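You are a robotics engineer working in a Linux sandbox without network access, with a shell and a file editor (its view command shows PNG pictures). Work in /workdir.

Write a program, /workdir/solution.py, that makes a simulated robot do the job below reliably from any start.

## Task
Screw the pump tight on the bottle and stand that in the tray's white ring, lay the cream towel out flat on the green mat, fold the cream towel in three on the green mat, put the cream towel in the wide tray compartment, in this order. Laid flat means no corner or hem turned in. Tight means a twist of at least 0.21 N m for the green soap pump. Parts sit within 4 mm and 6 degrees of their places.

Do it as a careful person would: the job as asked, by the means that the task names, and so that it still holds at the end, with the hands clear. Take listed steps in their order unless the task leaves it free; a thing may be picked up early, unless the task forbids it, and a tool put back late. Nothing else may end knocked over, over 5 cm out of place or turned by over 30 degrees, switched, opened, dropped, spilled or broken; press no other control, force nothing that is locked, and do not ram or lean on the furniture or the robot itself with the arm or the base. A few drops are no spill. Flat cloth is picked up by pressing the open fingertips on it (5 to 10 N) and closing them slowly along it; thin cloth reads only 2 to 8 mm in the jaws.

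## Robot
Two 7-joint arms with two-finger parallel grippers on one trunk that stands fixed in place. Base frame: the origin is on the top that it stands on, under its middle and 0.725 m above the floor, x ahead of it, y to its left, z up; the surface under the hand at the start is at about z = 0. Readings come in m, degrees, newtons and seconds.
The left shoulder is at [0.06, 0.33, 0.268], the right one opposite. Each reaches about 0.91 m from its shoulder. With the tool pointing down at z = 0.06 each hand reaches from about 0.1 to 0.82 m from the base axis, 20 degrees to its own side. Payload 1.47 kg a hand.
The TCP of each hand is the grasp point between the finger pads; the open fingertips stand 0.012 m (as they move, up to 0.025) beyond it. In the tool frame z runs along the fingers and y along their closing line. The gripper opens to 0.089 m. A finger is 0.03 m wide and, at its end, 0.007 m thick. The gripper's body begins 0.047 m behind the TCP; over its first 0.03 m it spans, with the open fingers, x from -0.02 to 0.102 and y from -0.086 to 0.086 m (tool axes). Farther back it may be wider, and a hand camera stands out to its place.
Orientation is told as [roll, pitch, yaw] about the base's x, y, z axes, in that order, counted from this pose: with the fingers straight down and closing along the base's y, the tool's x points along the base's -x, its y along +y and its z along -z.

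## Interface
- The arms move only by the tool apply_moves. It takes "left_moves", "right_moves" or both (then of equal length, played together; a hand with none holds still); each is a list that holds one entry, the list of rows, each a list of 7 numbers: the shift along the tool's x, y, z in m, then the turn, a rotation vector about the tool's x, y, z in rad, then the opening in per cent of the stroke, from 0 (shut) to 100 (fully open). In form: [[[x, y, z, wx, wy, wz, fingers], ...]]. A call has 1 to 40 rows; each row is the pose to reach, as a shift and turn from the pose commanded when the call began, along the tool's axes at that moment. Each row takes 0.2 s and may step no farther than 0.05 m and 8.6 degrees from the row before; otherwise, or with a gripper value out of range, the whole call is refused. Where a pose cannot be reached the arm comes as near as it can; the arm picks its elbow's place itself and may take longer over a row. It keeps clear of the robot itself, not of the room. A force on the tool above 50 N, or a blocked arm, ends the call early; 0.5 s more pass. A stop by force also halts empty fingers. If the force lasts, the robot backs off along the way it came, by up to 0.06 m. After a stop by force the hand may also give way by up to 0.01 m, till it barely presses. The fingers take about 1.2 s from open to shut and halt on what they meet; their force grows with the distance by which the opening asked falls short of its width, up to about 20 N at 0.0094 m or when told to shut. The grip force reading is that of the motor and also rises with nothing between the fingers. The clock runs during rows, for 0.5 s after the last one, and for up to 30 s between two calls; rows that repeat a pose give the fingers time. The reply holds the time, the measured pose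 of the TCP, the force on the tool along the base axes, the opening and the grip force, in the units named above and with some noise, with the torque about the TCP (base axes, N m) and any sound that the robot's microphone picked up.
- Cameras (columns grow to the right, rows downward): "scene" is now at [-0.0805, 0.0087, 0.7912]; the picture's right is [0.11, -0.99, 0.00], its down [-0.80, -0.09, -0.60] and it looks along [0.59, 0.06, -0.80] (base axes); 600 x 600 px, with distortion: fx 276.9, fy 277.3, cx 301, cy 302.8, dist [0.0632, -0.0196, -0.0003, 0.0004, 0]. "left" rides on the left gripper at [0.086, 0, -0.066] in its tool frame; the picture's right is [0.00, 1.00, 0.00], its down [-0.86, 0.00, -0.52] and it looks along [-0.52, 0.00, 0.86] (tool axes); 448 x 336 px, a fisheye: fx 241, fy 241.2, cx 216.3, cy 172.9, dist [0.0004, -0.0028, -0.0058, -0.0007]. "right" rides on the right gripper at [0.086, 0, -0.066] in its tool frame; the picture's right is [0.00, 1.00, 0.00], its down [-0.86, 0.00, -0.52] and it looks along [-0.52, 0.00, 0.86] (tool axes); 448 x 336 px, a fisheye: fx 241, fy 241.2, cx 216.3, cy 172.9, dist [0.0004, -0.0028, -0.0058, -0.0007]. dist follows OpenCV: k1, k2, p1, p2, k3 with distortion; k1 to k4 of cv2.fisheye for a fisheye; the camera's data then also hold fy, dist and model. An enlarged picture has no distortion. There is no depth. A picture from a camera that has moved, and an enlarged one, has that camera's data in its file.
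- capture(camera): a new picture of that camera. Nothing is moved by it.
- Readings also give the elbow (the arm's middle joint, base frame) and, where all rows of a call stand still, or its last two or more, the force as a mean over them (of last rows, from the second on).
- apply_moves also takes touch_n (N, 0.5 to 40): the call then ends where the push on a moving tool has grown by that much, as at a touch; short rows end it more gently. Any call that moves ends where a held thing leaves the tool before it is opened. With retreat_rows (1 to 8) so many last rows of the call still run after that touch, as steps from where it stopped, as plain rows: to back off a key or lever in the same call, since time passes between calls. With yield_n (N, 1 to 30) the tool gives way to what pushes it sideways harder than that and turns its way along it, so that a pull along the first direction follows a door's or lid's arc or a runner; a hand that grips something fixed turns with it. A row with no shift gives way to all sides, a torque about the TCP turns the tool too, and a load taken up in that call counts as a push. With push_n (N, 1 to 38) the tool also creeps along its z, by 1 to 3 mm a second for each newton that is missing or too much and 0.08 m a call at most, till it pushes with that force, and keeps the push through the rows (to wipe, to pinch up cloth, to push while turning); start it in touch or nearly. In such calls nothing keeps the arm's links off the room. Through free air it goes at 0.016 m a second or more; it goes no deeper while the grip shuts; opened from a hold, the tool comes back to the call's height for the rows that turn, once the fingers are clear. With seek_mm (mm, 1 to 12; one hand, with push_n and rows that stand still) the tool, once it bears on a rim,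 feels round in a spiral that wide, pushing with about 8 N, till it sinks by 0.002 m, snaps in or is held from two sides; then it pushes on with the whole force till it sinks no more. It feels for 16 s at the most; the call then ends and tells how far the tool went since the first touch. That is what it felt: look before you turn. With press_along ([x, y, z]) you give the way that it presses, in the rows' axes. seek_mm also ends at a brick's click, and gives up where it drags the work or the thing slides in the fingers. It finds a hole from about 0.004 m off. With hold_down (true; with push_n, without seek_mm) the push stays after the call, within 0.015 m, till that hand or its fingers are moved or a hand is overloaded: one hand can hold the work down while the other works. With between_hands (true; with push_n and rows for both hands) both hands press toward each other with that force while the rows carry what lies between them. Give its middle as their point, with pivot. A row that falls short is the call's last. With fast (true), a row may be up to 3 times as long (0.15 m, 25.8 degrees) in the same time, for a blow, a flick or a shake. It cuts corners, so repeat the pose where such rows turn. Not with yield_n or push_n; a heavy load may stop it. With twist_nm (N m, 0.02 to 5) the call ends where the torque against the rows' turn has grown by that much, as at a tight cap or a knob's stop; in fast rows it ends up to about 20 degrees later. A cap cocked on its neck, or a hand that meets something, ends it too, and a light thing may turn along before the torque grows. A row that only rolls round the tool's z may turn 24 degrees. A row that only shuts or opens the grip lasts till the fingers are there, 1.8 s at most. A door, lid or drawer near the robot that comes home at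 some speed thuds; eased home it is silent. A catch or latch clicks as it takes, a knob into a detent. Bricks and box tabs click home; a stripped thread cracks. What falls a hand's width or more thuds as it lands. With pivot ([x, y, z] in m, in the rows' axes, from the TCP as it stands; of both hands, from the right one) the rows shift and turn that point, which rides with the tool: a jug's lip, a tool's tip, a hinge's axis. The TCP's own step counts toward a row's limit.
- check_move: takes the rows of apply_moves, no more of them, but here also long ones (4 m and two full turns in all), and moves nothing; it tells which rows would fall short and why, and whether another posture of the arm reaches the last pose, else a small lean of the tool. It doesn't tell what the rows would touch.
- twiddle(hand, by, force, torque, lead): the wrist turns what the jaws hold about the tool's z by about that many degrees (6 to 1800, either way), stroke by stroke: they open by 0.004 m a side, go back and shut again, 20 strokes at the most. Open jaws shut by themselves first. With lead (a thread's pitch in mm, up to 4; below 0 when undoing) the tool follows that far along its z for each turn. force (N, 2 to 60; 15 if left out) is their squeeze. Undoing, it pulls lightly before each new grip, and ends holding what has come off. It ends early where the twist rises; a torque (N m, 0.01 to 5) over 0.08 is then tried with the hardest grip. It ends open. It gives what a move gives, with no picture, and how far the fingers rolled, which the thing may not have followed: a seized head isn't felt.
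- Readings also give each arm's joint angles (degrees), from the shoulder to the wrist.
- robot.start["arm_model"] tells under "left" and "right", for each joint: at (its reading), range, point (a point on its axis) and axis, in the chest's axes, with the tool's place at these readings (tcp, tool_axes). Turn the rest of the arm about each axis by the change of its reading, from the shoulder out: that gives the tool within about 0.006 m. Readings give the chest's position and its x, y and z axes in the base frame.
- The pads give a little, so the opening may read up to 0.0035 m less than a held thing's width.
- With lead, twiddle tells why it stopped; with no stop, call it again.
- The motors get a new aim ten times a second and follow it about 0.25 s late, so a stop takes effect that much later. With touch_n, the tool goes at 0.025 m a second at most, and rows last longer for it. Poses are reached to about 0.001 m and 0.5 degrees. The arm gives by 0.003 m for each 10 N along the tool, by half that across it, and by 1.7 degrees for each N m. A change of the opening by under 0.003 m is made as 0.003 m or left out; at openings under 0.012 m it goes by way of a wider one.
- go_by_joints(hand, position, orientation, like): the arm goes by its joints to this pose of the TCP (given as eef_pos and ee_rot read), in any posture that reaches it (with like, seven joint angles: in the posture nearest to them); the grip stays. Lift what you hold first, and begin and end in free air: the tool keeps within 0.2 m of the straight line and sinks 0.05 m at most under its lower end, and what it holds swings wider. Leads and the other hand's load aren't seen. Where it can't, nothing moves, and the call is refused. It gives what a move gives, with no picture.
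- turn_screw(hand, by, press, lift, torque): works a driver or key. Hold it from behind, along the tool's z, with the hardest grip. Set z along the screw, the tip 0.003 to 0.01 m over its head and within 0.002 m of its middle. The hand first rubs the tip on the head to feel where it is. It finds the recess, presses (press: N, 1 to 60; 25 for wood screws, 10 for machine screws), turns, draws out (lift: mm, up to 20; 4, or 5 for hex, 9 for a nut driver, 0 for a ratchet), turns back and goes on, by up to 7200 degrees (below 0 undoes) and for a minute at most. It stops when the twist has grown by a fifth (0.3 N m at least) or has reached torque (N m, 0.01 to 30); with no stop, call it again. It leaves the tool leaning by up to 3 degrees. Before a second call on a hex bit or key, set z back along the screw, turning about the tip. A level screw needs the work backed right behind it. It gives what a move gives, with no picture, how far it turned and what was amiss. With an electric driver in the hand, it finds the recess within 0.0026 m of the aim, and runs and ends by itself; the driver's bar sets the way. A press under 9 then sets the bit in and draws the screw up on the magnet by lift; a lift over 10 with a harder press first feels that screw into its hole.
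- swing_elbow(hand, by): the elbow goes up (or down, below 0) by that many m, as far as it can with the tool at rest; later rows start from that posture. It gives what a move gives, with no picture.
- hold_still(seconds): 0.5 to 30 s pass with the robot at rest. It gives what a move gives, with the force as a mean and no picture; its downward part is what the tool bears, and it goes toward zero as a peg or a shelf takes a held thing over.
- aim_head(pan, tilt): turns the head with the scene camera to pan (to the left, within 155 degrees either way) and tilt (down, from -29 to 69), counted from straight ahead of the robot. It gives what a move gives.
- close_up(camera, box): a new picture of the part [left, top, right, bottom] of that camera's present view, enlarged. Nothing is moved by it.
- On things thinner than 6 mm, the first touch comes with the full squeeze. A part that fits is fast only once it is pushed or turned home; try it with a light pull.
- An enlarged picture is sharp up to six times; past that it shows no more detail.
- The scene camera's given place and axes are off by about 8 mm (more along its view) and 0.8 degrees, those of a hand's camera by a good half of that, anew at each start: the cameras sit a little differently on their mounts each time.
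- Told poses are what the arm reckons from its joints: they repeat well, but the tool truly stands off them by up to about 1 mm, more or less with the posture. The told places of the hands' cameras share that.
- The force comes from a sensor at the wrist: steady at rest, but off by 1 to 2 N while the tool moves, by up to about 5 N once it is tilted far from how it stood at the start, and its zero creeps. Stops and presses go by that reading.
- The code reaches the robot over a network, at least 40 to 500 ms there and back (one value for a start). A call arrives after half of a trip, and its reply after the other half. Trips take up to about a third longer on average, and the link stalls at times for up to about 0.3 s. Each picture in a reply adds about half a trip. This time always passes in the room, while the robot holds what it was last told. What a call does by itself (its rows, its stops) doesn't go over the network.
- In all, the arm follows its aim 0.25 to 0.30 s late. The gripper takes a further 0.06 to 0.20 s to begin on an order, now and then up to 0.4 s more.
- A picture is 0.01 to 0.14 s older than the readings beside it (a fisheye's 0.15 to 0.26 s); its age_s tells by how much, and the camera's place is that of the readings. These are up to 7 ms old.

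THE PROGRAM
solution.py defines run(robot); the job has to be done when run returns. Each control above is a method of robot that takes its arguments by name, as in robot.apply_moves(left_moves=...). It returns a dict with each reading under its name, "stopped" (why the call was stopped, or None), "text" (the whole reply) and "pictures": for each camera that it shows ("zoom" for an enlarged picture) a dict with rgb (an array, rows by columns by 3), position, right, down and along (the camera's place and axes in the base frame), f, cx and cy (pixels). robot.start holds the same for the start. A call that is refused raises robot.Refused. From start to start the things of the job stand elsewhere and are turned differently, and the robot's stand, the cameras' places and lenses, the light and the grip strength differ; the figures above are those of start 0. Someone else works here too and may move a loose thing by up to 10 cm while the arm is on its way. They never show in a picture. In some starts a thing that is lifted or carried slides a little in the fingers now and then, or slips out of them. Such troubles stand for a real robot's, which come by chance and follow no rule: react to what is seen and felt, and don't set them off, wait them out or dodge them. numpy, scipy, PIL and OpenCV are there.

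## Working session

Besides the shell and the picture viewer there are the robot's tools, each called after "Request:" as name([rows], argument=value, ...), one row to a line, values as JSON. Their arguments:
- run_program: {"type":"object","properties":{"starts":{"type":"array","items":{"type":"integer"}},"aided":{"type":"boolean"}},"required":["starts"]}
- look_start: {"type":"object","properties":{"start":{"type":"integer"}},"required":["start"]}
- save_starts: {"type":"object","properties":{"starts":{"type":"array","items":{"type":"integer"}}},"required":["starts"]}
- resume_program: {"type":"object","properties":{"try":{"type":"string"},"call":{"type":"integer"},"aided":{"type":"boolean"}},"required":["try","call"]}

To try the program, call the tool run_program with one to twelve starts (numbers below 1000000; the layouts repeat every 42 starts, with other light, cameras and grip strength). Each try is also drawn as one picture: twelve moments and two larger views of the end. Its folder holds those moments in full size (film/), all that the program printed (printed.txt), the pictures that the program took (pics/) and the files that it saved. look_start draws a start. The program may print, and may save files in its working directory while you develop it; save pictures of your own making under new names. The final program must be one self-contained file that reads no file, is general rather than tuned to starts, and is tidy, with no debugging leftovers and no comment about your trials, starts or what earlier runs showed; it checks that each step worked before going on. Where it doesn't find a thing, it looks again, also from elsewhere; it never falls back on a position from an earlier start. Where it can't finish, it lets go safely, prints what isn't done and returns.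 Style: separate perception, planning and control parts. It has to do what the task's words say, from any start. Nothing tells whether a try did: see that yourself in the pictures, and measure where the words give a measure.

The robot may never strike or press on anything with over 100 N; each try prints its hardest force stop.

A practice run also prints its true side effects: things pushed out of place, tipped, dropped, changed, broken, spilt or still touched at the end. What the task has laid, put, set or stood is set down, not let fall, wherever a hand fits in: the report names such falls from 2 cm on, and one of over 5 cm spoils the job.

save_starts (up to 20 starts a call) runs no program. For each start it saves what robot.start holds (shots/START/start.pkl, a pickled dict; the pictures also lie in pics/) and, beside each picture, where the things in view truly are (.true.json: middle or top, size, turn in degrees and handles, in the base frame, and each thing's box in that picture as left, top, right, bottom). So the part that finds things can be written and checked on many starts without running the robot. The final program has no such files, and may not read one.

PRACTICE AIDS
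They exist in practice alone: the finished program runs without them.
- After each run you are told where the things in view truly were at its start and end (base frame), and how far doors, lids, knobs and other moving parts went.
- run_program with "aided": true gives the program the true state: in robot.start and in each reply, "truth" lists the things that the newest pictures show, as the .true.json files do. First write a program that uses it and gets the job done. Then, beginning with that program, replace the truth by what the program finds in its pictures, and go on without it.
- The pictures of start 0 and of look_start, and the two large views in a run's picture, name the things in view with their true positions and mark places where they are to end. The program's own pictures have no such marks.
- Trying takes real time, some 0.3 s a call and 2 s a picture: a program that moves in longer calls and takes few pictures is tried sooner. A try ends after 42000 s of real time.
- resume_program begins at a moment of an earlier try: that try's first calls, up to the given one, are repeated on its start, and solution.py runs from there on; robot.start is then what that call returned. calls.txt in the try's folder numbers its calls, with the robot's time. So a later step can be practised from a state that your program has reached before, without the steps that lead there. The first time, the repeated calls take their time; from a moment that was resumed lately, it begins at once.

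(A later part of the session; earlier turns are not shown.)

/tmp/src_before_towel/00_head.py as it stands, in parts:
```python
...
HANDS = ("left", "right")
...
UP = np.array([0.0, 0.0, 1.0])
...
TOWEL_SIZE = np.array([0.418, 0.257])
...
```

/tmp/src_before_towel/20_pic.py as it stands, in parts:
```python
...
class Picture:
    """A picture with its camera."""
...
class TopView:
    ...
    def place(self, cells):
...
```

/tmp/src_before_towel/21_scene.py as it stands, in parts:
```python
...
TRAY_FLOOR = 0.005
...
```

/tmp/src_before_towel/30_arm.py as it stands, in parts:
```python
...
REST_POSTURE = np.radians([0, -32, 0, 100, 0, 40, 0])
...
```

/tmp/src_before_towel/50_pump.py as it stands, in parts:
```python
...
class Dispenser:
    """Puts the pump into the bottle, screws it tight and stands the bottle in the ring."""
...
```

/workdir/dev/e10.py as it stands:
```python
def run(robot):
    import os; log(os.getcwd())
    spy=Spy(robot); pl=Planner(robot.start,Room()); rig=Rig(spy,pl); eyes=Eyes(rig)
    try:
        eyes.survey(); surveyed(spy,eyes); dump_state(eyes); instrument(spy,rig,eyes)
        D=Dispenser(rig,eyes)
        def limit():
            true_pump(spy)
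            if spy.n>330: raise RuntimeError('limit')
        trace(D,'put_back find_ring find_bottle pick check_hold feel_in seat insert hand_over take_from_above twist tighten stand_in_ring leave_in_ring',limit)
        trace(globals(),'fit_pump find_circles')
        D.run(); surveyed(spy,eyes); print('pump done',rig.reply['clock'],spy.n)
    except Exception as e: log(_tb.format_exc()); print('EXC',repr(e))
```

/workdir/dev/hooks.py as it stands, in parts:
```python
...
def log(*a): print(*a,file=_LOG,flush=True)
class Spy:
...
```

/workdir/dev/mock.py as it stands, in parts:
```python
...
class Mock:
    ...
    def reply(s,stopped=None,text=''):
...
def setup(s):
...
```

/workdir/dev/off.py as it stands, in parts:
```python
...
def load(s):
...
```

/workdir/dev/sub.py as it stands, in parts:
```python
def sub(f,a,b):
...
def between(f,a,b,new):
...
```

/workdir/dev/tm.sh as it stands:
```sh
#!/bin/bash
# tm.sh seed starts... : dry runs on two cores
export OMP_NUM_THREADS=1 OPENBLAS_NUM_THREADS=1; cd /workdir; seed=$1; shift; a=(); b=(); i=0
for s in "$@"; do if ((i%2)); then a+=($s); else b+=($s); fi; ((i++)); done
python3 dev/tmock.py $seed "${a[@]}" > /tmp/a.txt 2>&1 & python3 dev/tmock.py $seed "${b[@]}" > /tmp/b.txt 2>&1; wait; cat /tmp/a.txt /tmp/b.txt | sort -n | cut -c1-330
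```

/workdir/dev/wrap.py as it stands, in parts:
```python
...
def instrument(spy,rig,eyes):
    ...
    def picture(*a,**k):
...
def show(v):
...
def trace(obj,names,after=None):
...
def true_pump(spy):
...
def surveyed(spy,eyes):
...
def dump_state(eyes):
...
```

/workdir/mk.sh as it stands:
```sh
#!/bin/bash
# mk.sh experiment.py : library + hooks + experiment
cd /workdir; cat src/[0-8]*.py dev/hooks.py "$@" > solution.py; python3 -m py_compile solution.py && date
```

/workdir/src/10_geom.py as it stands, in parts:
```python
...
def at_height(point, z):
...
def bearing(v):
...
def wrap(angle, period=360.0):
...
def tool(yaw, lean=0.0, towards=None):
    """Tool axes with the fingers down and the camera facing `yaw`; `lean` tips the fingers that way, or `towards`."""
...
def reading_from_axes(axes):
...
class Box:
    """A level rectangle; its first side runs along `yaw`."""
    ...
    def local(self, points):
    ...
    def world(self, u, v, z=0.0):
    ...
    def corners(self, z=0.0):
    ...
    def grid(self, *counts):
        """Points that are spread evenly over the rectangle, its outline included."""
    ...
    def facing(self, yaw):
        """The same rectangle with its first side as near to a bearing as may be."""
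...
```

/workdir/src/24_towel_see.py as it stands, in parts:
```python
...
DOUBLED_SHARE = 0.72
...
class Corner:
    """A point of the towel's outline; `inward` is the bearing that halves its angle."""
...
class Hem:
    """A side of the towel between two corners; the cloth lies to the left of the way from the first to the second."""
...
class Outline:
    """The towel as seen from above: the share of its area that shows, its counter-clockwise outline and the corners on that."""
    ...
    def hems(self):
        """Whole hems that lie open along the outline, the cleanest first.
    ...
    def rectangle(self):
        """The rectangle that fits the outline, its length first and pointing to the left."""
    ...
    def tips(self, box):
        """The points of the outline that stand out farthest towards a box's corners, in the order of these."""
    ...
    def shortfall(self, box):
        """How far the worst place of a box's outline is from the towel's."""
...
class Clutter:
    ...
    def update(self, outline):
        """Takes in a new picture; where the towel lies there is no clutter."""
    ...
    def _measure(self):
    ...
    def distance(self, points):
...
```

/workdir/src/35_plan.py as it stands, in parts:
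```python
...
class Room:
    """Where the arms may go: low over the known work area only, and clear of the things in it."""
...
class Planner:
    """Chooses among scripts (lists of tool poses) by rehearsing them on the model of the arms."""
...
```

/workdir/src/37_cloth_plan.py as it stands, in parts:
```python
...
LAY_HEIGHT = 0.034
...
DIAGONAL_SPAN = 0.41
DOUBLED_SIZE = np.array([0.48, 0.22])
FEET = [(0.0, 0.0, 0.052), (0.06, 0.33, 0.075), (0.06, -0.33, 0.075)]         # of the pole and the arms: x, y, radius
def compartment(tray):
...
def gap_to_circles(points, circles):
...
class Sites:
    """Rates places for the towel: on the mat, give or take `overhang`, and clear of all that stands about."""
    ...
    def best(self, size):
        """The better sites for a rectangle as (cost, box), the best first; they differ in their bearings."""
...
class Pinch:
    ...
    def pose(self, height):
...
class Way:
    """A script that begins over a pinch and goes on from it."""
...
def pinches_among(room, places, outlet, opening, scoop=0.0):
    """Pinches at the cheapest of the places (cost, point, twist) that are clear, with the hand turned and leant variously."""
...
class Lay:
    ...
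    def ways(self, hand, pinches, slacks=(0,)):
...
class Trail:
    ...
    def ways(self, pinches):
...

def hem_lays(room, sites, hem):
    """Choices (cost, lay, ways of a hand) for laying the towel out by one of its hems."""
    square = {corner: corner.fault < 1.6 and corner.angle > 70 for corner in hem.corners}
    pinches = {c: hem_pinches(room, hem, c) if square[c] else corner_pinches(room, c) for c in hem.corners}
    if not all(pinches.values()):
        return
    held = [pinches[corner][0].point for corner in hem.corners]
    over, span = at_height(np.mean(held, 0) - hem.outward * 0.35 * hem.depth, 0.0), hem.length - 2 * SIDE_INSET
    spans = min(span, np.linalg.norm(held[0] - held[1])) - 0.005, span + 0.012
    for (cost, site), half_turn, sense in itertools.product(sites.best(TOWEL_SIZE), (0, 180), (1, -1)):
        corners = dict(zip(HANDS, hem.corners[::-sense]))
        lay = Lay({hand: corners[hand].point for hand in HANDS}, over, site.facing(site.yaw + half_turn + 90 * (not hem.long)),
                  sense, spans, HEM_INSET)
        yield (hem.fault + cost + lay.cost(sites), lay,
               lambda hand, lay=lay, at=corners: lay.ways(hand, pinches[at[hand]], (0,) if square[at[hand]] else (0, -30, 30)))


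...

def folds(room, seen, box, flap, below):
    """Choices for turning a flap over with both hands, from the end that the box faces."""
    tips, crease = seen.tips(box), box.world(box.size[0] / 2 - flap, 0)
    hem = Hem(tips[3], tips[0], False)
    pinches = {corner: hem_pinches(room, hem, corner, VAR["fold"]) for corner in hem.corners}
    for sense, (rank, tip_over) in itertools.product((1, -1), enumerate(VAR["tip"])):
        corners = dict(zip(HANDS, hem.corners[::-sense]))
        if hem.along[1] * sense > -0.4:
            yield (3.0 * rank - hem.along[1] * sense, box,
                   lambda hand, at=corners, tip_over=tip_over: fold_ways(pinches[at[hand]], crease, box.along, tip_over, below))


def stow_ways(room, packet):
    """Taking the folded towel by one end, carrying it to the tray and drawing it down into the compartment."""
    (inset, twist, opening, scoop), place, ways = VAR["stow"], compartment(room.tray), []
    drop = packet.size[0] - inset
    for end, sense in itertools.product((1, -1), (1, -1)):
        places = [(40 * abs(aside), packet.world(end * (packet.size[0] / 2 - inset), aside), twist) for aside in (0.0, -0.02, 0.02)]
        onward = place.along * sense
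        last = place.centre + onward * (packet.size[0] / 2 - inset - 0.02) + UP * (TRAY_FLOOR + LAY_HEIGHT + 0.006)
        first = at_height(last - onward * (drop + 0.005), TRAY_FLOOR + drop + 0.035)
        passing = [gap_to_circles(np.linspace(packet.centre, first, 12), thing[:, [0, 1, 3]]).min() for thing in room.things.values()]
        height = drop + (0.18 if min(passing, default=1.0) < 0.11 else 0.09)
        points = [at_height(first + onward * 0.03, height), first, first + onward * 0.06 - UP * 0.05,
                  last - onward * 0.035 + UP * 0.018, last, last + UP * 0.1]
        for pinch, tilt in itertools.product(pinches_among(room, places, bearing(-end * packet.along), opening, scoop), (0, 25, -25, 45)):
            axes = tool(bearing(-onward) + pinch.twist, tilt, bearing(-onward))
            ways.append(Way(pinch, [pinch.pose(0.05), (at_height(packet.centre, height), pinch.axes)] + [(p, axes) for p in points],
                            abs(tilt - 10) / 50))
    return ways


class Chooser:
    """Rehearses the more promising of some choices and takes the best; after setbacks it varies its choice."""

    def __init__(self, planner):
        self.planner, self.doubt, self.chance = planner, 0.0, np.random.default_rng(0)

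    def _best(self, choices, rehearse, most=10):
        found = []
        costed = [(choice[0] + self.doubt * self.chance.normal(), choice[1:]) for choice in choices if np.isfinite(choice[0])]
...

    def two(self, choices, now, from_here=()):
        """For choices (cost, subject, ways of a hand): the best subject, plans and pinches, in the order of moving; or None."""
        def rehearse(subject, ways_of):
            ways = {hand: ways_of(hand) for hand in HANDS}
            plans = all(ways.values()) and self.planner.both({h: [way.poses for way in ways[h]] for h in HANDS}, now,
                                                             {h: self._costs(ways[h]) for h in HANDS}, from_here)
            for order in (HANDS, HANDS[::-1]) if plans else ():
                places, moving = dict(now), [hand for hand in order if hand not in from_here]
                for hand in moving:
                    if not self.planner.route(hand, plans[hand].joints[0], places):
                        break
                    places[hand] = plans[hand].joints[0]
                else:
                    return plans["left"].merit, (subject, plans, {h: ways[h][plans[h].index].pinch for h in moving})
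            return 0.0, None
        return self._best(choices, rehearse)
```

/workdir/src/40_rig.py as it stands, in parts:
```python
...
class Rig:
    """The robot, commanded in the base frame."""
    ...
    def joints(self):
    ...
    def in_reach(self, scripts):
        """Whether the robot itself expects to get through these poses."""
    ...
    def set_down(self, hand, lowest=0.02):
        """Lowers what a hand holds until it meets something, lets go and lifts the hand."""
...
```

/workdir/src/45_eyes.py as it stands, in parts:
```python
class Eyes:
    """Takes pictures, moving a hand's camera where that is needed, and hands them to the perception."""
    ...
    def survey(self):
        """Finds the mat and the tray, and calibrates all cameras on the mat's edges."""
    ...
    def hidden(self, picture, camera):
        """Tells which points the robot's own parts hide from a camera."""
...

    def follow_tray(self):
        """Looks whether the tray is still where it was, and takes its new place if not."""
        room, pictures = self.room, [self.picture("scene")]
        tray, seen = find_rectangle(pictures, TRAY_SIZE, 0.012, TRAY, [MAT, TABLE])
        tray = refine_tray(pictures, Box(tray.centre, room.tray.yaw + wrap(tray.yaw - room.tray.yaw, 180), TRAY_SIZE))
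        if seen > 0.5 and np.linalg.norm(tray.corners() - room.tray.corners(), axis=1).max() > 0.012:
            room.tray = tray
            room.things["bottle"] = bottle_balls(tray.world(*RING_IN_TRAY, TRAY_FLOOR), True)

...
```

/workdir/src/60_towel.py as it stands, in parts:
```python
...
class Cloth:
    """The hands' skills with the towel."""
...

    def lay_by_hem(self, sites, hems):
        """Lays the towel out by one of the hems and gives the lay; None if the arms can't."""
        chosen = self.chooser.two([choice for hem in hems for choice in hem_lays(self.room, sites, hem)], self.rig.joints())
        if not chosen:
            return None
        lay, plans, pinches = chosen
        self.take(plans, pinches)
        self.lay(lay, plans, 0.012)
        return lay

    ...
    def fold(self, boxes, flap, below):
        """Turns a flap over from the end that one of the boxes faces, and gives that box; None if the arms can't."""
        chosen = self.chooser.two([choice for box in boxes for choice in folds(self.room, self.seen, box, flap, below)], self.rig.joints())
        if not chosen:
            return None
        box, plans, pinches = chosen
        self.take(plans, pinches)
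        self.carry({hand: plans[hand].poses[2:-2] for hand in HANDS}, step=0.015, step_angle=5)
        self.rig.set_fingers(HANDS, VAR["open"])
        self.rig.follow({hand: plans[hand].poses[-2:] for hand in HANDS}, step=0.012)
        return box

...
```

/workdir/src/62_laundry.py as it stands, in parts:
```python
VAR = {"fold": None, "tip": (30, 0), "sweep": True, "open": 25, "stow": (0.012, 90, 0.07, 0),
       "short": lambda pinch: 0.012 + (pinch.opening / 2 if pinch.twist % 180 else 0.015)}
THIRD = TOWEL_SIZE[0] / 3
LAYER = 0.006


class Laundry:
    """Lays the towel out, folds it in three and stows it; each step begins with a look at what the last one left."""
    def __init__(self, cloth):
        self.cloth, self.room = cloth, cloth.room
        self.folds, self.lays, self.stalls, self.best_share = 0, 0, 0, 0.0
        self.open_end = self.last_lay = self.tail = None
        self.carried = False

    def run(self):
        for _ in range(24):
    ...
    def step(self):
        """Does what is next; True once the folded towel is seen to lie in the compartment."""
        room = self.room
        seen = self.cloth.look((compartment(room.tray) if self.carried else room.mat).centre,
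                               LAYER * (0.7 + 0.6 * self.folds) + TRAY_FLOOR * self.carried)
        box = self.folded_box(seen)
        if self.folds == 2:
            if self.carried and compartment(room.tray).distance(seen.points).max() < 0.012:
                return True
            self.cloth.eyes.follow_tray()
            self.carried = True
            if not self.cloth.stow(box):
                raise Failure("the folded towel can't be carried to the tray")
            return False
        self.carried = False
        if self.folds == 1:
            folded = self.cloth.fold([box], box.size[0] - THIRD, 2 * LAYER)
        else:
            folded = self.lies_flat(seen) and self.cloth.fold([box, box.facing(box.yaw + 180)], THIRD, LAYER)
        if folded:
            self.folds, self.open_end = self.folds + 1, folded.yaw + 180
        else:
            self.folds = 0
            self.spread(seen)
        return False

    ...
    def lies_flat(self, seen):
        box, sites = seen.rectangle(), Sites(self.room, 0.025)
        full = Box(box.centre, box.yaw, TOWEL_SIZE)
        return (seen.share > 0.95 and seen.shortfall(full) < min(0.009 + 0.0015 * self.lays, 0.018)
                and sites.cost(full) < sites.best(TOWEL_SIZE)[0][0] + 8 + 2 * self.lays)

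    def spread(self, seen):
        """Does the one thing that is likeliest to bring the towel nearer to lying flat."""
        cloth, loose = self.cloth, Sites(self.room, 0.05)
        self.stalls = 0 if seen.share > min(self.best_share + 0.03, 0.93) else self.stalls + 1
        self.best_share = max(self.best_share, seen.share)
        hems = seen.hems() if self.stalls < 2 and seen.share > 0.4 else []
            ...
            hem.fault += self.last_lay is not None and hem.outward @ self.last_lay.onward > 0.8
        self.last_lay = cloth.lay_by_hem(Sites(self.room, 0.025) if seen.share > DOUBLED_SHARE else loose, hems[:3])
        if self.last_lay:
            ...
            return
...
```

```bash
cd /workdir; cat > /tmp/p.py <<'EOF'
exec(open('/workdir/dev/sub.py').read())
sub('37_cloth_plan.py','''def hem_lays(room, sites, hem):
    """Choices (cost, lay, ways of a hand) for laying the towel out by one of its hems."""''','''def hem_lays(room, sites, places, hem):
    """Choices (cost, lay, ways of a hand) for laying the towel out on one of the places (cost, box) by one of its hems."""''')
sub('37_cloth_plan.py','itertools.product(sites.best(TOWEL_SIZE), (0, 180), (1, -1))','itertools.product(places, (0, 180), (1, -1))')
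between('37_cloth_plan.py','def folds(','    hem = Hem(tips[3]','''def folds(room, box, tips, flap, below):
    """Choices for turning a flap over with both hands, from the end that the box faces; `tips` are the cloth's corners."""
    crease = box.world(box.size[0] / 2 - flap, 0)
''')
between('37_cloth_plan.py','def stow_ways','class Chooser','''def stow_ways(room, packet):
    """Taking the folded towel by one end, carrying it to the tray and drawing it down into the compartment."""
    (least, twist, opening, scoop), place, ways = VAR["stow"], compartment(room.tray), []
    for end, sense in itertools.product((1, -1), (1, -1)):
        places = [(40 * abs(aside) + 100 * deeper, packet.world(end * (packet.size[0] / 2 - least - deeper), aside), twist)
                  for aside in (0.0, -0.02, 0.02) for deeper in (0.0, 0.015, 0.03, 0.05)]
        for pinch in pinches_among(room, places, bearing(-end * packet.along), opening, scoop):
            ahead, aside = packet.local(pinch.point) * end
            onward, drop = place.along * sense, packet.size[0] / 2 + ahead
            last = place.centre + onward * (ahead - 0.02) + place.across * sense * aside + UP * (TRAY_FLOOR + LAY_HEIGHT + 0.006)
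            first = at_height(last - onward * (drop + 0.005), TRAY_FLOOR + drop + 0.035)
            passing = [gap_to_circles(np.linspace(packet.centre, first, 12), thing[:, [0, 1, 3]]).min() for thing in room.things.values()]
            height = drop + (0.18 if min(passing, default=1.0) < 0.11 else 0.09)
            points = [at_height(first + onward * 0.03, height), first, first + onward * 0.06 - UP * 0.05,
                      last - onward * 0.035 + UP * 0.018, last, last + UP * 0.1]
            for tilt in (0, 25, -25, 45):
                axes = tool(bearing(-onward) + pinch.twist, tilt, bearing(-onward))
                ways.append(Way(pinch, [pinch.pose(0.05), (at_height(packet.centre, height), pinch.axes)] + [(p, axes) for p in points],
                                abs(tilt - 10) / 50))
    return ways


''')
between('60_towel.py','    def lay_by_hem','        if not chosen','''    def homes(self):
        """The best sites (cost, box) for the flat towel, rated also by how well the arms can fold it there."""
        rated = []
        for cost, site in Sites(self.room, 0.025).best(TOWEL_SIZE)[:4]:
            ends = [folds(self.room, box, [Corner(point, 0.0) for point in box.corners()], THIRD, LAYER)
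                    for box in (site, site.facing(site.yaw + 180))]
            chosen = [self.chooser.two(choices, dict.fromkeys(HANDS, REST_POSTURE), most=1) for choices in ends]
            rated.append((1.5 * cost - 0.6 * min(found[1]["left"].merit if found else -10.0 for found in chosen), site))
        least = min(cost for cost, _ in rated)
        return [(cost - least, site) for cost, site in rated if cost < least + 4]

    def lay_by_hem(self, sites, places, hems):
        """Lays the towel out by one of the hems and gives the lay; None if the arms can't."""
        chosen = self.chooser.two([choice for hem in hems for choice in hem_lays(self.room, sites, places, hem)], self.rig.joints())
''')
sub('60_towel.py','''[choice for box in boxes for choice in folds(self.room, self.seen, box, flap, below)], self.rig.joints())''','''[choice for box in boxes for choice in folds(self.room, box, self.seen.tips(box), flap, below)],
                                  self.rig.joints())''')
sub('37_cloth_plan.py','def two(self, choices, now, from_here=()):','def two(self, choices, now, from_here=(), most=10):')
sub('37_cloth_plan.py','''            return 0.0, None
        return self._best(choices, rehearse)''','''            return 0.0, None
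        return self._best(choices, rehearse, most)''')
sub('37_cloth_plan.py','DOUBLED_SIZE =','THIRD = TOWEL_SIZE[0] / 3\nLAYER = 0.006\nDOUBLED_SIZE =')
sub('62_laundry.py','THIRD = TOWEL_SIZE[0] / 3\nLAYER = 0.006\n','')
sub('62_laundry.py','''        self.carried = False

    def run(self):''','''        self.carried, self.homes = False, cloth.homes()

    def run(self):''')
sub('62_laundry.py','sites.best(TOWEL_SIZE)[0][0] + 8','min(sites.cost(home) for _, home in self.homes) + 8')
sub('62_laundry.py','''        self.last_lay = cloth.lay_by_hem(Sites(self.room, 0.025) if seen.share > DOUBLED_SHARE else loose, hems[:3])''','''        elsewhere = [(cost + (5 if seen.share > DOUBLED_SHARE else 1), site) for cost, site in loose.best(TOWEL_SIZE)
                     if all(abs(wrap(site.yaw - home.yaw, 180)) > 10 for _, home in self.homes)]
        self.last_lay = cloth.lay_by_hem(loose, self.homes + elsewhere, hems[:3])''')
EOF
python3 /tmp/p.py
cat > /tmp/d3.py <<'EOF'
import sys; __name__='x'
exec(open('/workdir/dev/tmock.py').read())
for s in map(int,sys.argv[1:]):
    m,rig,eyes,cl,T=setup(s); room=rig.planner.room; c=room.clutter
    c.free|=eyes.hidden(eyes.overviews[0],'scene')(c.view.points); c._measure()
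    two=cl.chooser.two; M=[]
    def tw(*a,**k):
        r=two(*a,**k); M.append(round(float(r[1]['left'].merit),1) if r else None); return r
    cl.chooser.two=tw
    t=time.time(); H=cl.homes(); t=time.time()-t; S=Sites(room,0.025).best(TOWEL_SIZE)[:4]
    print(s,f'{t:.0f}s',[f'{b.yaw:.0f}/{c:.1f}{M[2*i:2*i+2]}' for i,(c,b) in enumerate(S)],'->',[f'{b.yaw:.0f}/{c:.1f} off{room.mat.distance(b.corners()).max()*1000:.0f} tr{room.tray.distance(b.grid(30,30)).min()*1000:.0f}' for c,b in H],flush=True)
EOF
export OMP_NUM_THREADS=1 OPENBLAS_NUM_THREADS=1; python3 /tmp/d3.py $(seq 0 2 41) > /tmp/a.txt 2>&1 & python3 /tmp/d3.py $(seq 1 2 41) > /tmp/b.txt 2>&1; wait; cat /tmp/a.txt /tmp/b.txt | sort -n | tr -d "'"
```

```text
0 2s [0/1.4[8.7, 7.0], 90/2.6[None, None], 60/2.6[None, None], 45/5.7[None, None]] -> [0/0.0 off9 tr17]
1 1s [90/1.8[6.0, 6.7], 60/7.8[4.8, 4.6]] -> [90/0.0 off9 tr14]
2 3s [90/1.2[6.1, 6.9], 0/1.3[8.2, 9.6], 135/6.3[4.1, 8.6], 150/6.8[9.7, 8.7]] -> [90/1.1 off6 tr13, 0/0.0 off9 tr26]
3 1s [90/1.8[6.9, 6.8]] -> [90/0.0 off9 tr22]
4 2s [90/0.3[None, None], 0/1.3[8.8, 7.7], 120/2.2[10.1, 8.7], 60/2.2[None, None]] -> [0/0.0 off9 tr19, 120/0.6 off16 tr16]
5 1s [84/4.5[5.5, 4.0], 60/7.9[4.9, 4.6]] -> [84/0.0 off24 tr1]
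6 3s [90/0.0[7.4, 8.7], 0/1.3[7.3, 9.1], 60/2.0[9.0, 10.2], 120/2.0[9.9, 9.0]] -> [90/0.0 off-15 tr28, 0/2.0 off9 tr50, 60/2.0 off16 tr24, 120/2.0 off16 tr23]
7 1s [90/1.9[6.4, 8.3], 60/7.7[6.7, 7.0]] -> [90/0.0 off9 tr14]
8 3s [90/0.2[7.6, 8.2], 0/1.3[8.4, 9.5], 135/5.9[8.7, 9.4], 45/5.9[9.0, 9.2]] -> [90/0.0 off-7 tr20, 0/1.1 off9 tr47]
9 3s [90/0.1[8.6, 8.6], 0/1.3[8.4, 9.5], 120/5.3[9.4, 8.8], 135/5.7[9.2, 9.1]] -> [90/0.0 off-7 tr21, 0/1.8 off9 tr48]
10 1s [90/2.0[5.5, 6.1]] -> [90/0.0 off9 tr14]
11 1s [90/1.5[6.6, None], 174/4.9[None, None], 60/7.4[None, None]] -> [90/0.0 off9 tr17]
12 2s [0/1.3[7.3, 9.1], 30/7.0[6.4, 8.0], 150/7.1[6.4, 7.1]] -> [0/0.0 off9 tr33]
13 2s [0/0.8[7.5, 7.5], 90/1.4[6.4, 7.2], 135/6.4[None, None], 45/6.5[None, None]] -> [0/0.0 off-0 tr20, 90/1.6 off9 tr27]
14 3s [90/1.3[None, None], 0/1.3[9.0, 9.1], 60/2.7[9.7, 10.4], 45/5.5[10.5, 10.5]] -> [0/0.0 off9 tr22, 60/1.8 off22 tr6]
15 1s [90/2.0[5.8, 5.8], 60/7.6[7.0, 7.2]] -> [90/0.0 off9 tr15]
16 3s [90/0.0[7.9, 9.1], 0/1.3[8.4, 9.5], 60/2.0[9.2, 10.5], 120/2.0[10.0, 10.6]] -> [90/0.0 off-25 tr27, 0/1.6 off9 tr49, 60/2.1 off16 tr15, 120/1.6 off16 tr12]
17 1s [75/11.4[5.5, 4.6], 60/14.1[4.8, None]] -> [75/0.0 off41 tr-9]
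18 3s [0/1.3[8.5, 9.4], 90/2.9[5.3, 6.8], 60/3.5[9.0, 10.4], 45/5.5[9.7, 10.3]] -> [0/0.0 off9 tr23, 60/3.1 off25 tr3]
19 1s [75/14.8[None, 3.0], 60/15.4[None, 4.2], 45/20.4[None, None]] -> [75/0.0 off57 tr-10, 60/0.9 off70 tr-13]
20 3s [90/1.1[5.8, 6.8], 0/1.3[8.5, 9.5], 135/5.7[9.2, 10.0], 60/6.3[7.9, 7.8]] -> [90/1.3 off9 tr12, 0/0.0 off9 tr27]
21 3s [90/0.2[6.3, 5.2], 0/1.3[8.3, 9.4], 60/2.6[9.2, 8.0], 120/2.7[10.0, 9.0]] -> [90/0.2 off-7 tr24, 0/0.0 off9 tr27, 60/2.2 off19 tr7, 120/1.7 off22 tr6]
22 2s [0/1.3[9.5, 8.4], 60/2.9[6.5, 7.2], 90/3.0[None, None], 45/5.6[9.8, 9.7]] -> [0/0.0 off9 tr17, 60/3.4 off22 tr5]
23 1s [90/1.7[6.7, 6.9]] -> [90/0.0 off9 tr20]
24 2s [90/2.9[4.9, 5.4], 6/7.8[5.8, 5.1], 60/8.8[7.0, 5.9]] -> [90/0.0 off15 tr10]
25 3s [90/0.8[None, None], 0/1.4[7.0, 6.6], 60/2.0[9.5, 10.2], 120/2.7[8.7, 6.9]] -> [0/0.8 off9 tr20, 60/0.0 off16 tr18, 120/2.5 off19 tr6]
26 3s [90/0.4[4.6, 6.9], 0/1.3[8.7, 9.3], 120/4.4[9.8, 9.2], 60/4.7[9.5, 9.7]] -> [90/1.2 off-0 tr18, 0/0.0 off9 tr23]
27 1s [84/4.7[None, 3.9], 60/7.8[None, 4.7]] -> [84/0.0 off28 tr4]
28 1s [0/1.4[6.9, 7.6], 30/6.9[7.7, 8.1]] -> [0/0.0 off9 tr20]
29 2s [0/1.4[8.2, 7.6], 90/3.1[7.7, 7.1], 30/7.2[7.6, 7.6]] -> [0/0.0 off9 tr128, 90/2.8 off18 tr7]
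30 3s [0/1.3[8.7, 9.4], 90/2.1[5.4, 6.9], 45/5.9[8.9, 8.3], 135/6.2[8.5, 8.9]] -> [0/0.0 off9 tr23, 90/3.3 off15 tr8]
31 2s [90/0.7[None, None], 0/1.6[7.4, 6.2], 60/2.2[None, None], 120/4.4[9.6, 8.8]] -> [0/0.0 off9 tr16, 120/2.7 off28 tr-1]
32 3s [96/0.6[9.9, 8.9], 0/1.3[8.8, 9.4], 45/5.7[9.8, 9.7], 135/6.2[9.2, 9.2]] -> [96/0.0 off3 tr17, 0/1.1 off9 tr26]
33 2s [90/0.6[None, None], 0/1.6[6.6, 6.4], 60/2.1[None, None], 120/4.7[9.3, 8.6]] -> [0/0.0 off9 tr14, 120/3.3 off31 tr-1]
34 3s [0/1.3[8.8, 9.4], 90/2.4[5.2, 6.6], 45/5.6[9.3, 10.5], 60/6.4[9.5, 9.7]] -> [0/0.0 off9 tr23, 90/3.9 off15 tr5]
35 1s [90/1.8[6.3, 7.2]] -> [90/0.0 off9 tr13]
36 1s [84/11.1[4.9, 4.1]] -> [84/0.0 off24 tr-7]
37 3s [0/1.3[8.5, 9.3], 96/2.9[8.3, 9.5], 45/6.1[9.0, 9.1], 30/6.8[8.8, 10.3]] -> [0/0.0 off9 tr23, 96/2.5 off21 tr3]
38 1s [90/1.9[None, 4.4], 60/7.6[None, None]] -> [90/0.0 off9 tr14]
39 3s [90/1.2[6.0, 6.9], 0/1.3[8.2, 9.3], 30/6.9[9.6, 10.1], 150/7.0[9.4, 7.8]] -> [90/1.2 off6 tr14, 0/0.0 off9 tr28]
40 2s [0/1.7[6.3, 5.8], 84/4.9[None, None], 45/6.1[None, None], 60/6.7[None, None]] -> [0/0.0 off9 tr19]
41 1s [90/2.1[4.1, 3.8]] -> [90/0.0 off9 tr15]
```

```bash
cd /workdir; cat > /tmp/p.py <<'EOF'
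exec(open('/workdir/dev/sub.py').read())
sub('37_cloth_plan.py','def two(self, choices, now, from_here=(), most=10):','def two(self, choices, now, from_here=()):')
sub('37_cloth_plan.py','''        return self._best(choices, rehearse, most)''','''        return self._best(choices, rehearse)''')
sub('60_towel.py',', most=1)',')')
EOF
python3 /tmp/p.py
cat > dev/e13.py <<'EOF'
PI,PM,PS,LS=(0.028,0.02,90,0.04),(0.014,0.02,90,0.036),(0.008,0.02,90,0.03),(0.012,0.025,0,0.04)
SA,SB,SC,SD,SE,SF=(0.012,90,0.07,0),(0.025,90,0.07,0),(0.012,90,0.07,8),(0.025,90,0.07,15),(0.03,0,0.085,0),(0.012,90,0.07,15)
VARIANTS={42:(PI,(45,0),True,SA),44:(LS,(70,45,0),False,SB),46:(PM,(70,45,0),False,SC),54:(PM,(45,0),False,SD),64:(PS,(45,0),False,SE),71:(LS,(45,0),False,SF),
 43:(PM,(45,0),True,SA),47:(PM,(0,),True,SB),59:(PS,(0,),True,SA),78:(PI,(0,),True,SC),53:(LS,(0,),True,SF),55:(PI,(45,0),False,SE)}
def run(robot):
    import os; s=int(os.getcwd().split('start')[-1]); VAR.update(zip(('fold','tip','sweep','stow'),VARIANTS.get(s,VARIANTS[42]))); log(s,VAR)
    full(robot)
EOF
cat > dev/full.py <<'EOF'
def towel_hooks(spy,rig,eyes,cl,job,limit):
    look=cl.look
    def lk(*a):
        limit(); o=look(*a); tw(spy); b=o.rectangle()
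        log('LOOK',spy.n,show(o),show(b),f'short={o.shortfall(Box(b.centre,b.yaw,TOWEL_SIZE)):.4f} folds={job.folds} hems',[(h.long,round(float(h.fault),1)) for h in o.hems()])
        if job.folds: eyes.picture('scene',b.centre,0.19)
        return o
    cl.look=lk
    take=cl.take; pinch=cl.pinch; P={}
    def tk(plans,pinches):
        P['plans']=plans; log('TAKE',{h:(p.point[:2].round(3).tolist(),round(p.outlet),p.twist,p.lean,round(p.opening,3)) for h,p in pinches.items()},'merit',round(float(plans['left'].merit),1),'end',{h:(plans[h].poses[-1][0].round(3).tolist(),reading_from_axes(plans[h].poses[-1][1]).round().tolist()) for h in HANDS})
        take(plans,pinches)
    def pn(pinches,*a):
        plans=P.pop('plans',None)
        if plans: log('CHECK',rig.in_reach({h:plans[h].poses[1:] for h in HANDS}),{h:np.degrees(rig.joints()[h]-plans[h].joints[0]).round().tolist() for h in HANDS})
        pinch(pinches,*a)
    cl.take,cl.pinch=tk,pn
    lay=cl.lay
    def ly(l,plans,st):
        log('LAY',show(l.site),f'{l.first_yaw:.0f}>{l.first_yaw+l.swivel:.0f} span {l.span:.3f} onward {bearing(l.onward):.0f}'); lay(l,plans,st)
    cl.lay=ly
    trace(cl,'lay_by_hem lay_by_diagonal fold stow free_hands stretch'); trace(job,'lies_flat'); trace(eyes,'follow_tray')
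    tl=eyes.towel
    def tw_(*a):
        o=tl(*a); tw(spy); return o
    eyes.towel=tw_
def full(robot,minutes=80,pump=True):
    spy=Spy(robot); pl=Planner(robot.start,Room()); rig=Rig(spy,pl); eyes=Eyes(rig)
    def limit():
        if _tm.time()-spy.t0>minutes*60: raise RuntimeError('limit')
    try:
        eyes.survey(); surveyed(spy,eyes); dump_state(eyes); instrument(spy,rig,eyes)
        D=Dispenser(rig,eyes)
        def plimit():
            true_pump(spy)
            if spy.n>330: raise RuntimeError('limit')
        trace(D,'put_back find_ring find_bottle pick check_hold feel_in seat insert hand_over take_from_above twist tighten stand_in_ring leave_in_ring'.replace(' feel_in',''),plimit)
        try: D.run(); surveyed(spy,eyes); print('pump done',rig.reply['clock'],spy.n)
        except Exception as e:
            log(_tb.format_exc()); print('PUMP EXC',repr(e))
            for h in HANDS: rig.set_down(h)
        dump_state(eyes); log('TOWEL',spy.n)
        cl=Cloth(rig,eyes); job=Laundry(cl); log('HOMES',[(round(float(c),1),show(b)) for c,b in job.homes]); towel_hooks(spy,rig,eyes,cl,job,limit)
        job.run(); print('towel done',rig.reply['clock'],spy.n)
    except Exception as e: log(_tb.format_exc()); print('EXC',repr(e))
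EOF
time dev/tm.sh 1 0 17 19 36 11 38 27 12; ./mk.sh dev/wrap.py dev/full.py dev/e13.py; cat dev/pmock.py | head -60
```

```text
0 t=377 cpu=7.8 trail-r M90 MISHAP(out of reach [(35, 'right', array([ 0.221, -0.015,  0.034]))]) MISHAP(out of reach [(52, 'right', array([ 0.221, -0.015,  0.034]))]) trail-l M60 s(120>90 m10.1) L(2>0 m9.2 off9 tr17 cl147) fold0 fold180 stow stowed
11 t=233 cpu=7.7 trail-l M90 s(31>0 m9.0) L(94>90 m10.7 off9 tr17 cl30) fold92 fold272 stow stowed
12 t=250 cpu=8.2 trail-l M0 s(113>90 m10.9) s(94>90 m10.8 off9 tr33 cl105) fold179 fold359 stow stowed
17 t=232 cpu=9.6 trail-l M75 s(14>-15 m7.9) s(-17>-15 m8.1 off41 tr-9 cl160) fold76 fold257 stow stowed
19 t=528 cpu=13.7 trail-l M60 s(177>150 m8.9) L(60>75 m7.7 off57 tr-10 cl79) fold258 NOFOLD trail-l M75 s(192>150 m7.7 off70 tr-13 cl77) fold243 NOFOLD trail-r M75 s(195>150 m7.8 off70 tr-13 cl77) fold237 NOFOLD trail-l M60 s(182>150 m8.9 off70 tr-13 cl77) UNFINISHED
27 t=235 cpu=11.7 trail-l M84 s(23>-6 m6.7) L(83>84 m6.7 off28 tr4 cl224) fold264 fold84 stow stowed
36 t=248 cpu=7.7 trail-l M90 s(29>174 m2.2) L(85>84 m8.9 off24 tr-7 cl172) fold268 fold88 stow stowed
38 t=234 cpu=6.8 trail-l M90 s(27>0 m8.8) L(89>90 m9.5 off9 tr14 cl83) fold90 fold270 stow stowed
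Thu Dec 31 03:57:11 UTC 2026
# dry run of the pump job on the kinematic mock: pmock.py tilt shift start...
exec(open('/workdir/dev/mock.py').read())
import time,warnings; warnings.filterwarnings('ignore')
def dry(s,tilt,shift):
    m,rig,eyes,cl,T=setup(s); room=rig.planner.room; room.things={}; rng=np.random.default_rng(s)
    P=T['green soap pump']; a=heading(P['yaw']+90); a=a*np.sign(a@heading(T['washstand tray']['yaw']))
    W=dict(pump=Pump(np.array(P['centre'])+0.031*a,np.column_stack([np.cross(UP,a),UP,a]) ,0.9),foot=at_height(T['ribbed bottle']['centre'],0.005),by=None,holder=None,joined=False)
    if shift:
        comp=compartment(room.tray)
        for _ in range(200):
            d=at_height(rng.uniform(-0.1,0.1,2),0); k=rng.integers(2); p=W['pump'].collar+d*k; f=W['foot']+d*(1-k)
            if np.linalg.norm(d)<0.1 and room.tray.distance(f)<-0.035 and room.tray.distance(np.array([p+0.04*a,p-0.085*a])).max()<-0.02 and min(np.linalg.norm((p+t*a-f)[:2]) for t in(-0.08,-0.04,0,0.04))>0.06: break
        W['pump']=Pump(p,W['pump'].axes,0.9); W['foot']=f
    ring=room.tray.world(*RING_IN_TRAY,TRAY_FLOOR); real=m.apply_moves
    def pump():
        if W['by']: p=W['held'].pump(m.pose(W['by'])); W['pump']=Pump(p.collar,p.axes,0.9)
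        return W['pump']
    def apply_moves(twist_nm=None,**k):
        pump(); r=real(**k)
        for h in HANDS:
            if h+'_moves' not in k: continue
            g=k[h+'_moves'][0][-1][6]; pos,ax=m.pose(h)
            if g>0 and W['by']==h:
                p=pump(); W['by']=None
                if not W['holder'] and not W['joined']: W['pump']=Pump(at_height(p.collar,room.floor(p.collar)[2]+0.0145),p.axes,0.9)
            if g>0 and W['holder']==h: W['holder']=None
            if g==0:
                d=np.linalg.norm(pos-pump().collar)
                if W['by']==h or (d<0.03 and W['holder']!=h):
                    if W['by']!=h:
                        p=pump()
                        if not p.upright: p=Pump(p.collar,turn(ax[:,1],-tilt)@p.axes)
                        W['by']=h; W['held']=Held((pos,ax),p)
                    m.g[h]=0.029
                elif d<0.07: m.g[h]=0.047; W['holder']=h
        return m.reply(r['stopped'],r['text'])
    m.apply_moves=apply_moves
    globals()['fit_pump']=lambda *a,**k:pump()
    eyes.pump_view=lambda *a:None; eyes.ring_near=lambda *a:ring; eyes.neck_near=lambda *a,**k:W['foot']; eyes.pump_near=lambda *a:pump()
    def bottle_near(h,spot): return W['foot'] if eyes.visit(h,W['foot']+UP*NECK_HEIGHT,0.22) else None
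    eyes.bottle_near=bottle_near
    eyes.picture=lambda *a:painted(m.start,room,[np.array(c)*[1,1,0] for c in Box(T['cream towel']['centre'],0,[0.22,0.22]).corners()])
    D=Dispenser(rig,eyes); D.upright_pump=lambda *a:pump()
    def press(h,axes,point,clearance=0.003,force=6):
        z=W['foot'][2]+COLLAR_ON_THREAD if not D.tight else point[2] if force==3 else ring[2]+COLLAR_SEATED
        rig.carry(h,D.held.upright(at_height(point,z),axes)); W['joined']=True; return at_height(point,z)
    D.press=press
    def tighten(h): rig.set_fingers([h],45,0); D.roll(h,178,8,pitch=0); rig.set_fingers([h],100); D.roll(h,-178,8,pitch=0); rig.set_fingers([h],0); D.roll(h,rng.uniform(10,170),8,pitch=0)
    D.tighten=tighten
    out=[]; globals()['print']=lambda *a:out.append(a[-1]); t0=time.time()
    try: D.run(); res='ok'
    except Failure as e:
        import traceback; res='FAIL '+str(e)+' '+'>'.join(f.name for f in traceback.extract_tb(e.__traceback__)[2:])
    del globals()['print']
    print(s,res,f't={m.t:.0f} cpu={time.time()-t0:.0f}',[str(o)+':'+'>'.join(f.name for f in __import__('traceback').extract_tb(o.__traceback__)[2:-1]) for o in out][:3],m.short[:2],flush=True)
if __name__=='__main__':
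    for s in sys.argv[3:]: dry(int(s),float(sys.argv[1]),int(sys.argv[2]))
real	3m25.082s
user	5m8.458s
sys	0m4.406s
```

```bash
cd /workdir; cat > /tmp/t.py <<'EOF'
import sys,time; __name__='x'
exec(open('/workdir/dev/tmock.py').read())
for s in (0,1,11,17,29,36):
    m,rig,eyes,cl,T=setup(s); room=rig.planner.room
    eyes.picture=lambda *a:eyes.overviews[0]
    true=room.tray; room.tray=Box(true.centre+[0.03,0,0],true.yaw+5,true.size); t=time.time(); Eyes.follow_tray(eyes); print(s,(room.tray.centre-true.centre).round(4),round(room.tray.yaw-true.yaw,1),round(time.time()-t,1))
for f in ['runs/020_start13/c081.pkl']:
    d=pickle.load(open(f,'rb')); p=Picture(d['pic'],d['cast']); T=d['truth']; o=Outline(p,at_height(T['cream towel']['centre'],0)); b=o.rectangle()
    print(o.share,b.size,o.shortfall(Box(b.centre,b.yaw,TOWEL_SIZE)),T['cream towel'])
EOF
python3 /tmp/t.py
```

```text
0 [ 0.0042 -0.0008  0.    ] -0.7 0.5
1 [ 0.007  -0.0016  0.    ] 0.2 0.5
11 [ 0.0045 -0.0005  0.    ] -0.3 0.5
17 [ 0.0078 -0.002   0.    ] -0.4 0.5
29 [0.03 0.   0.  ] 5.0 0.5
36 [ 0.008  -0.0017  0.    ] -0.6 0.5
1.0097834788598665 [0.4159 0.2586] 0.006671245273522114 {'name': 'cream towel', 'centre': [0.483, 0.027, 0.003], 'corners': [[0.346, 0.229, 0.003], [0.357, -0.184, 0.007], [0.614, -0.177, 0.003], [0.601, 0.241, 0.003]], 'top_z': 0.009, 'own_corners': [[0.346, 0.229, 0.003], [0.601, 0.241, 0.003], [0.614, -0.177, 0.003], [0.357, -0.184, 0.007]], 'lies_open': 1.0}
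```

```bash
cd /workdir; sed -i 's/axis=1).max() > 0.012:/axis=1).max() > 0.016:/' src/45_eyes.py; ./mk.sh dev/wrap.py dev/full.py dev/e13.py
```

```text
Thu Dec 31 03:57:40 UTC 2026
```

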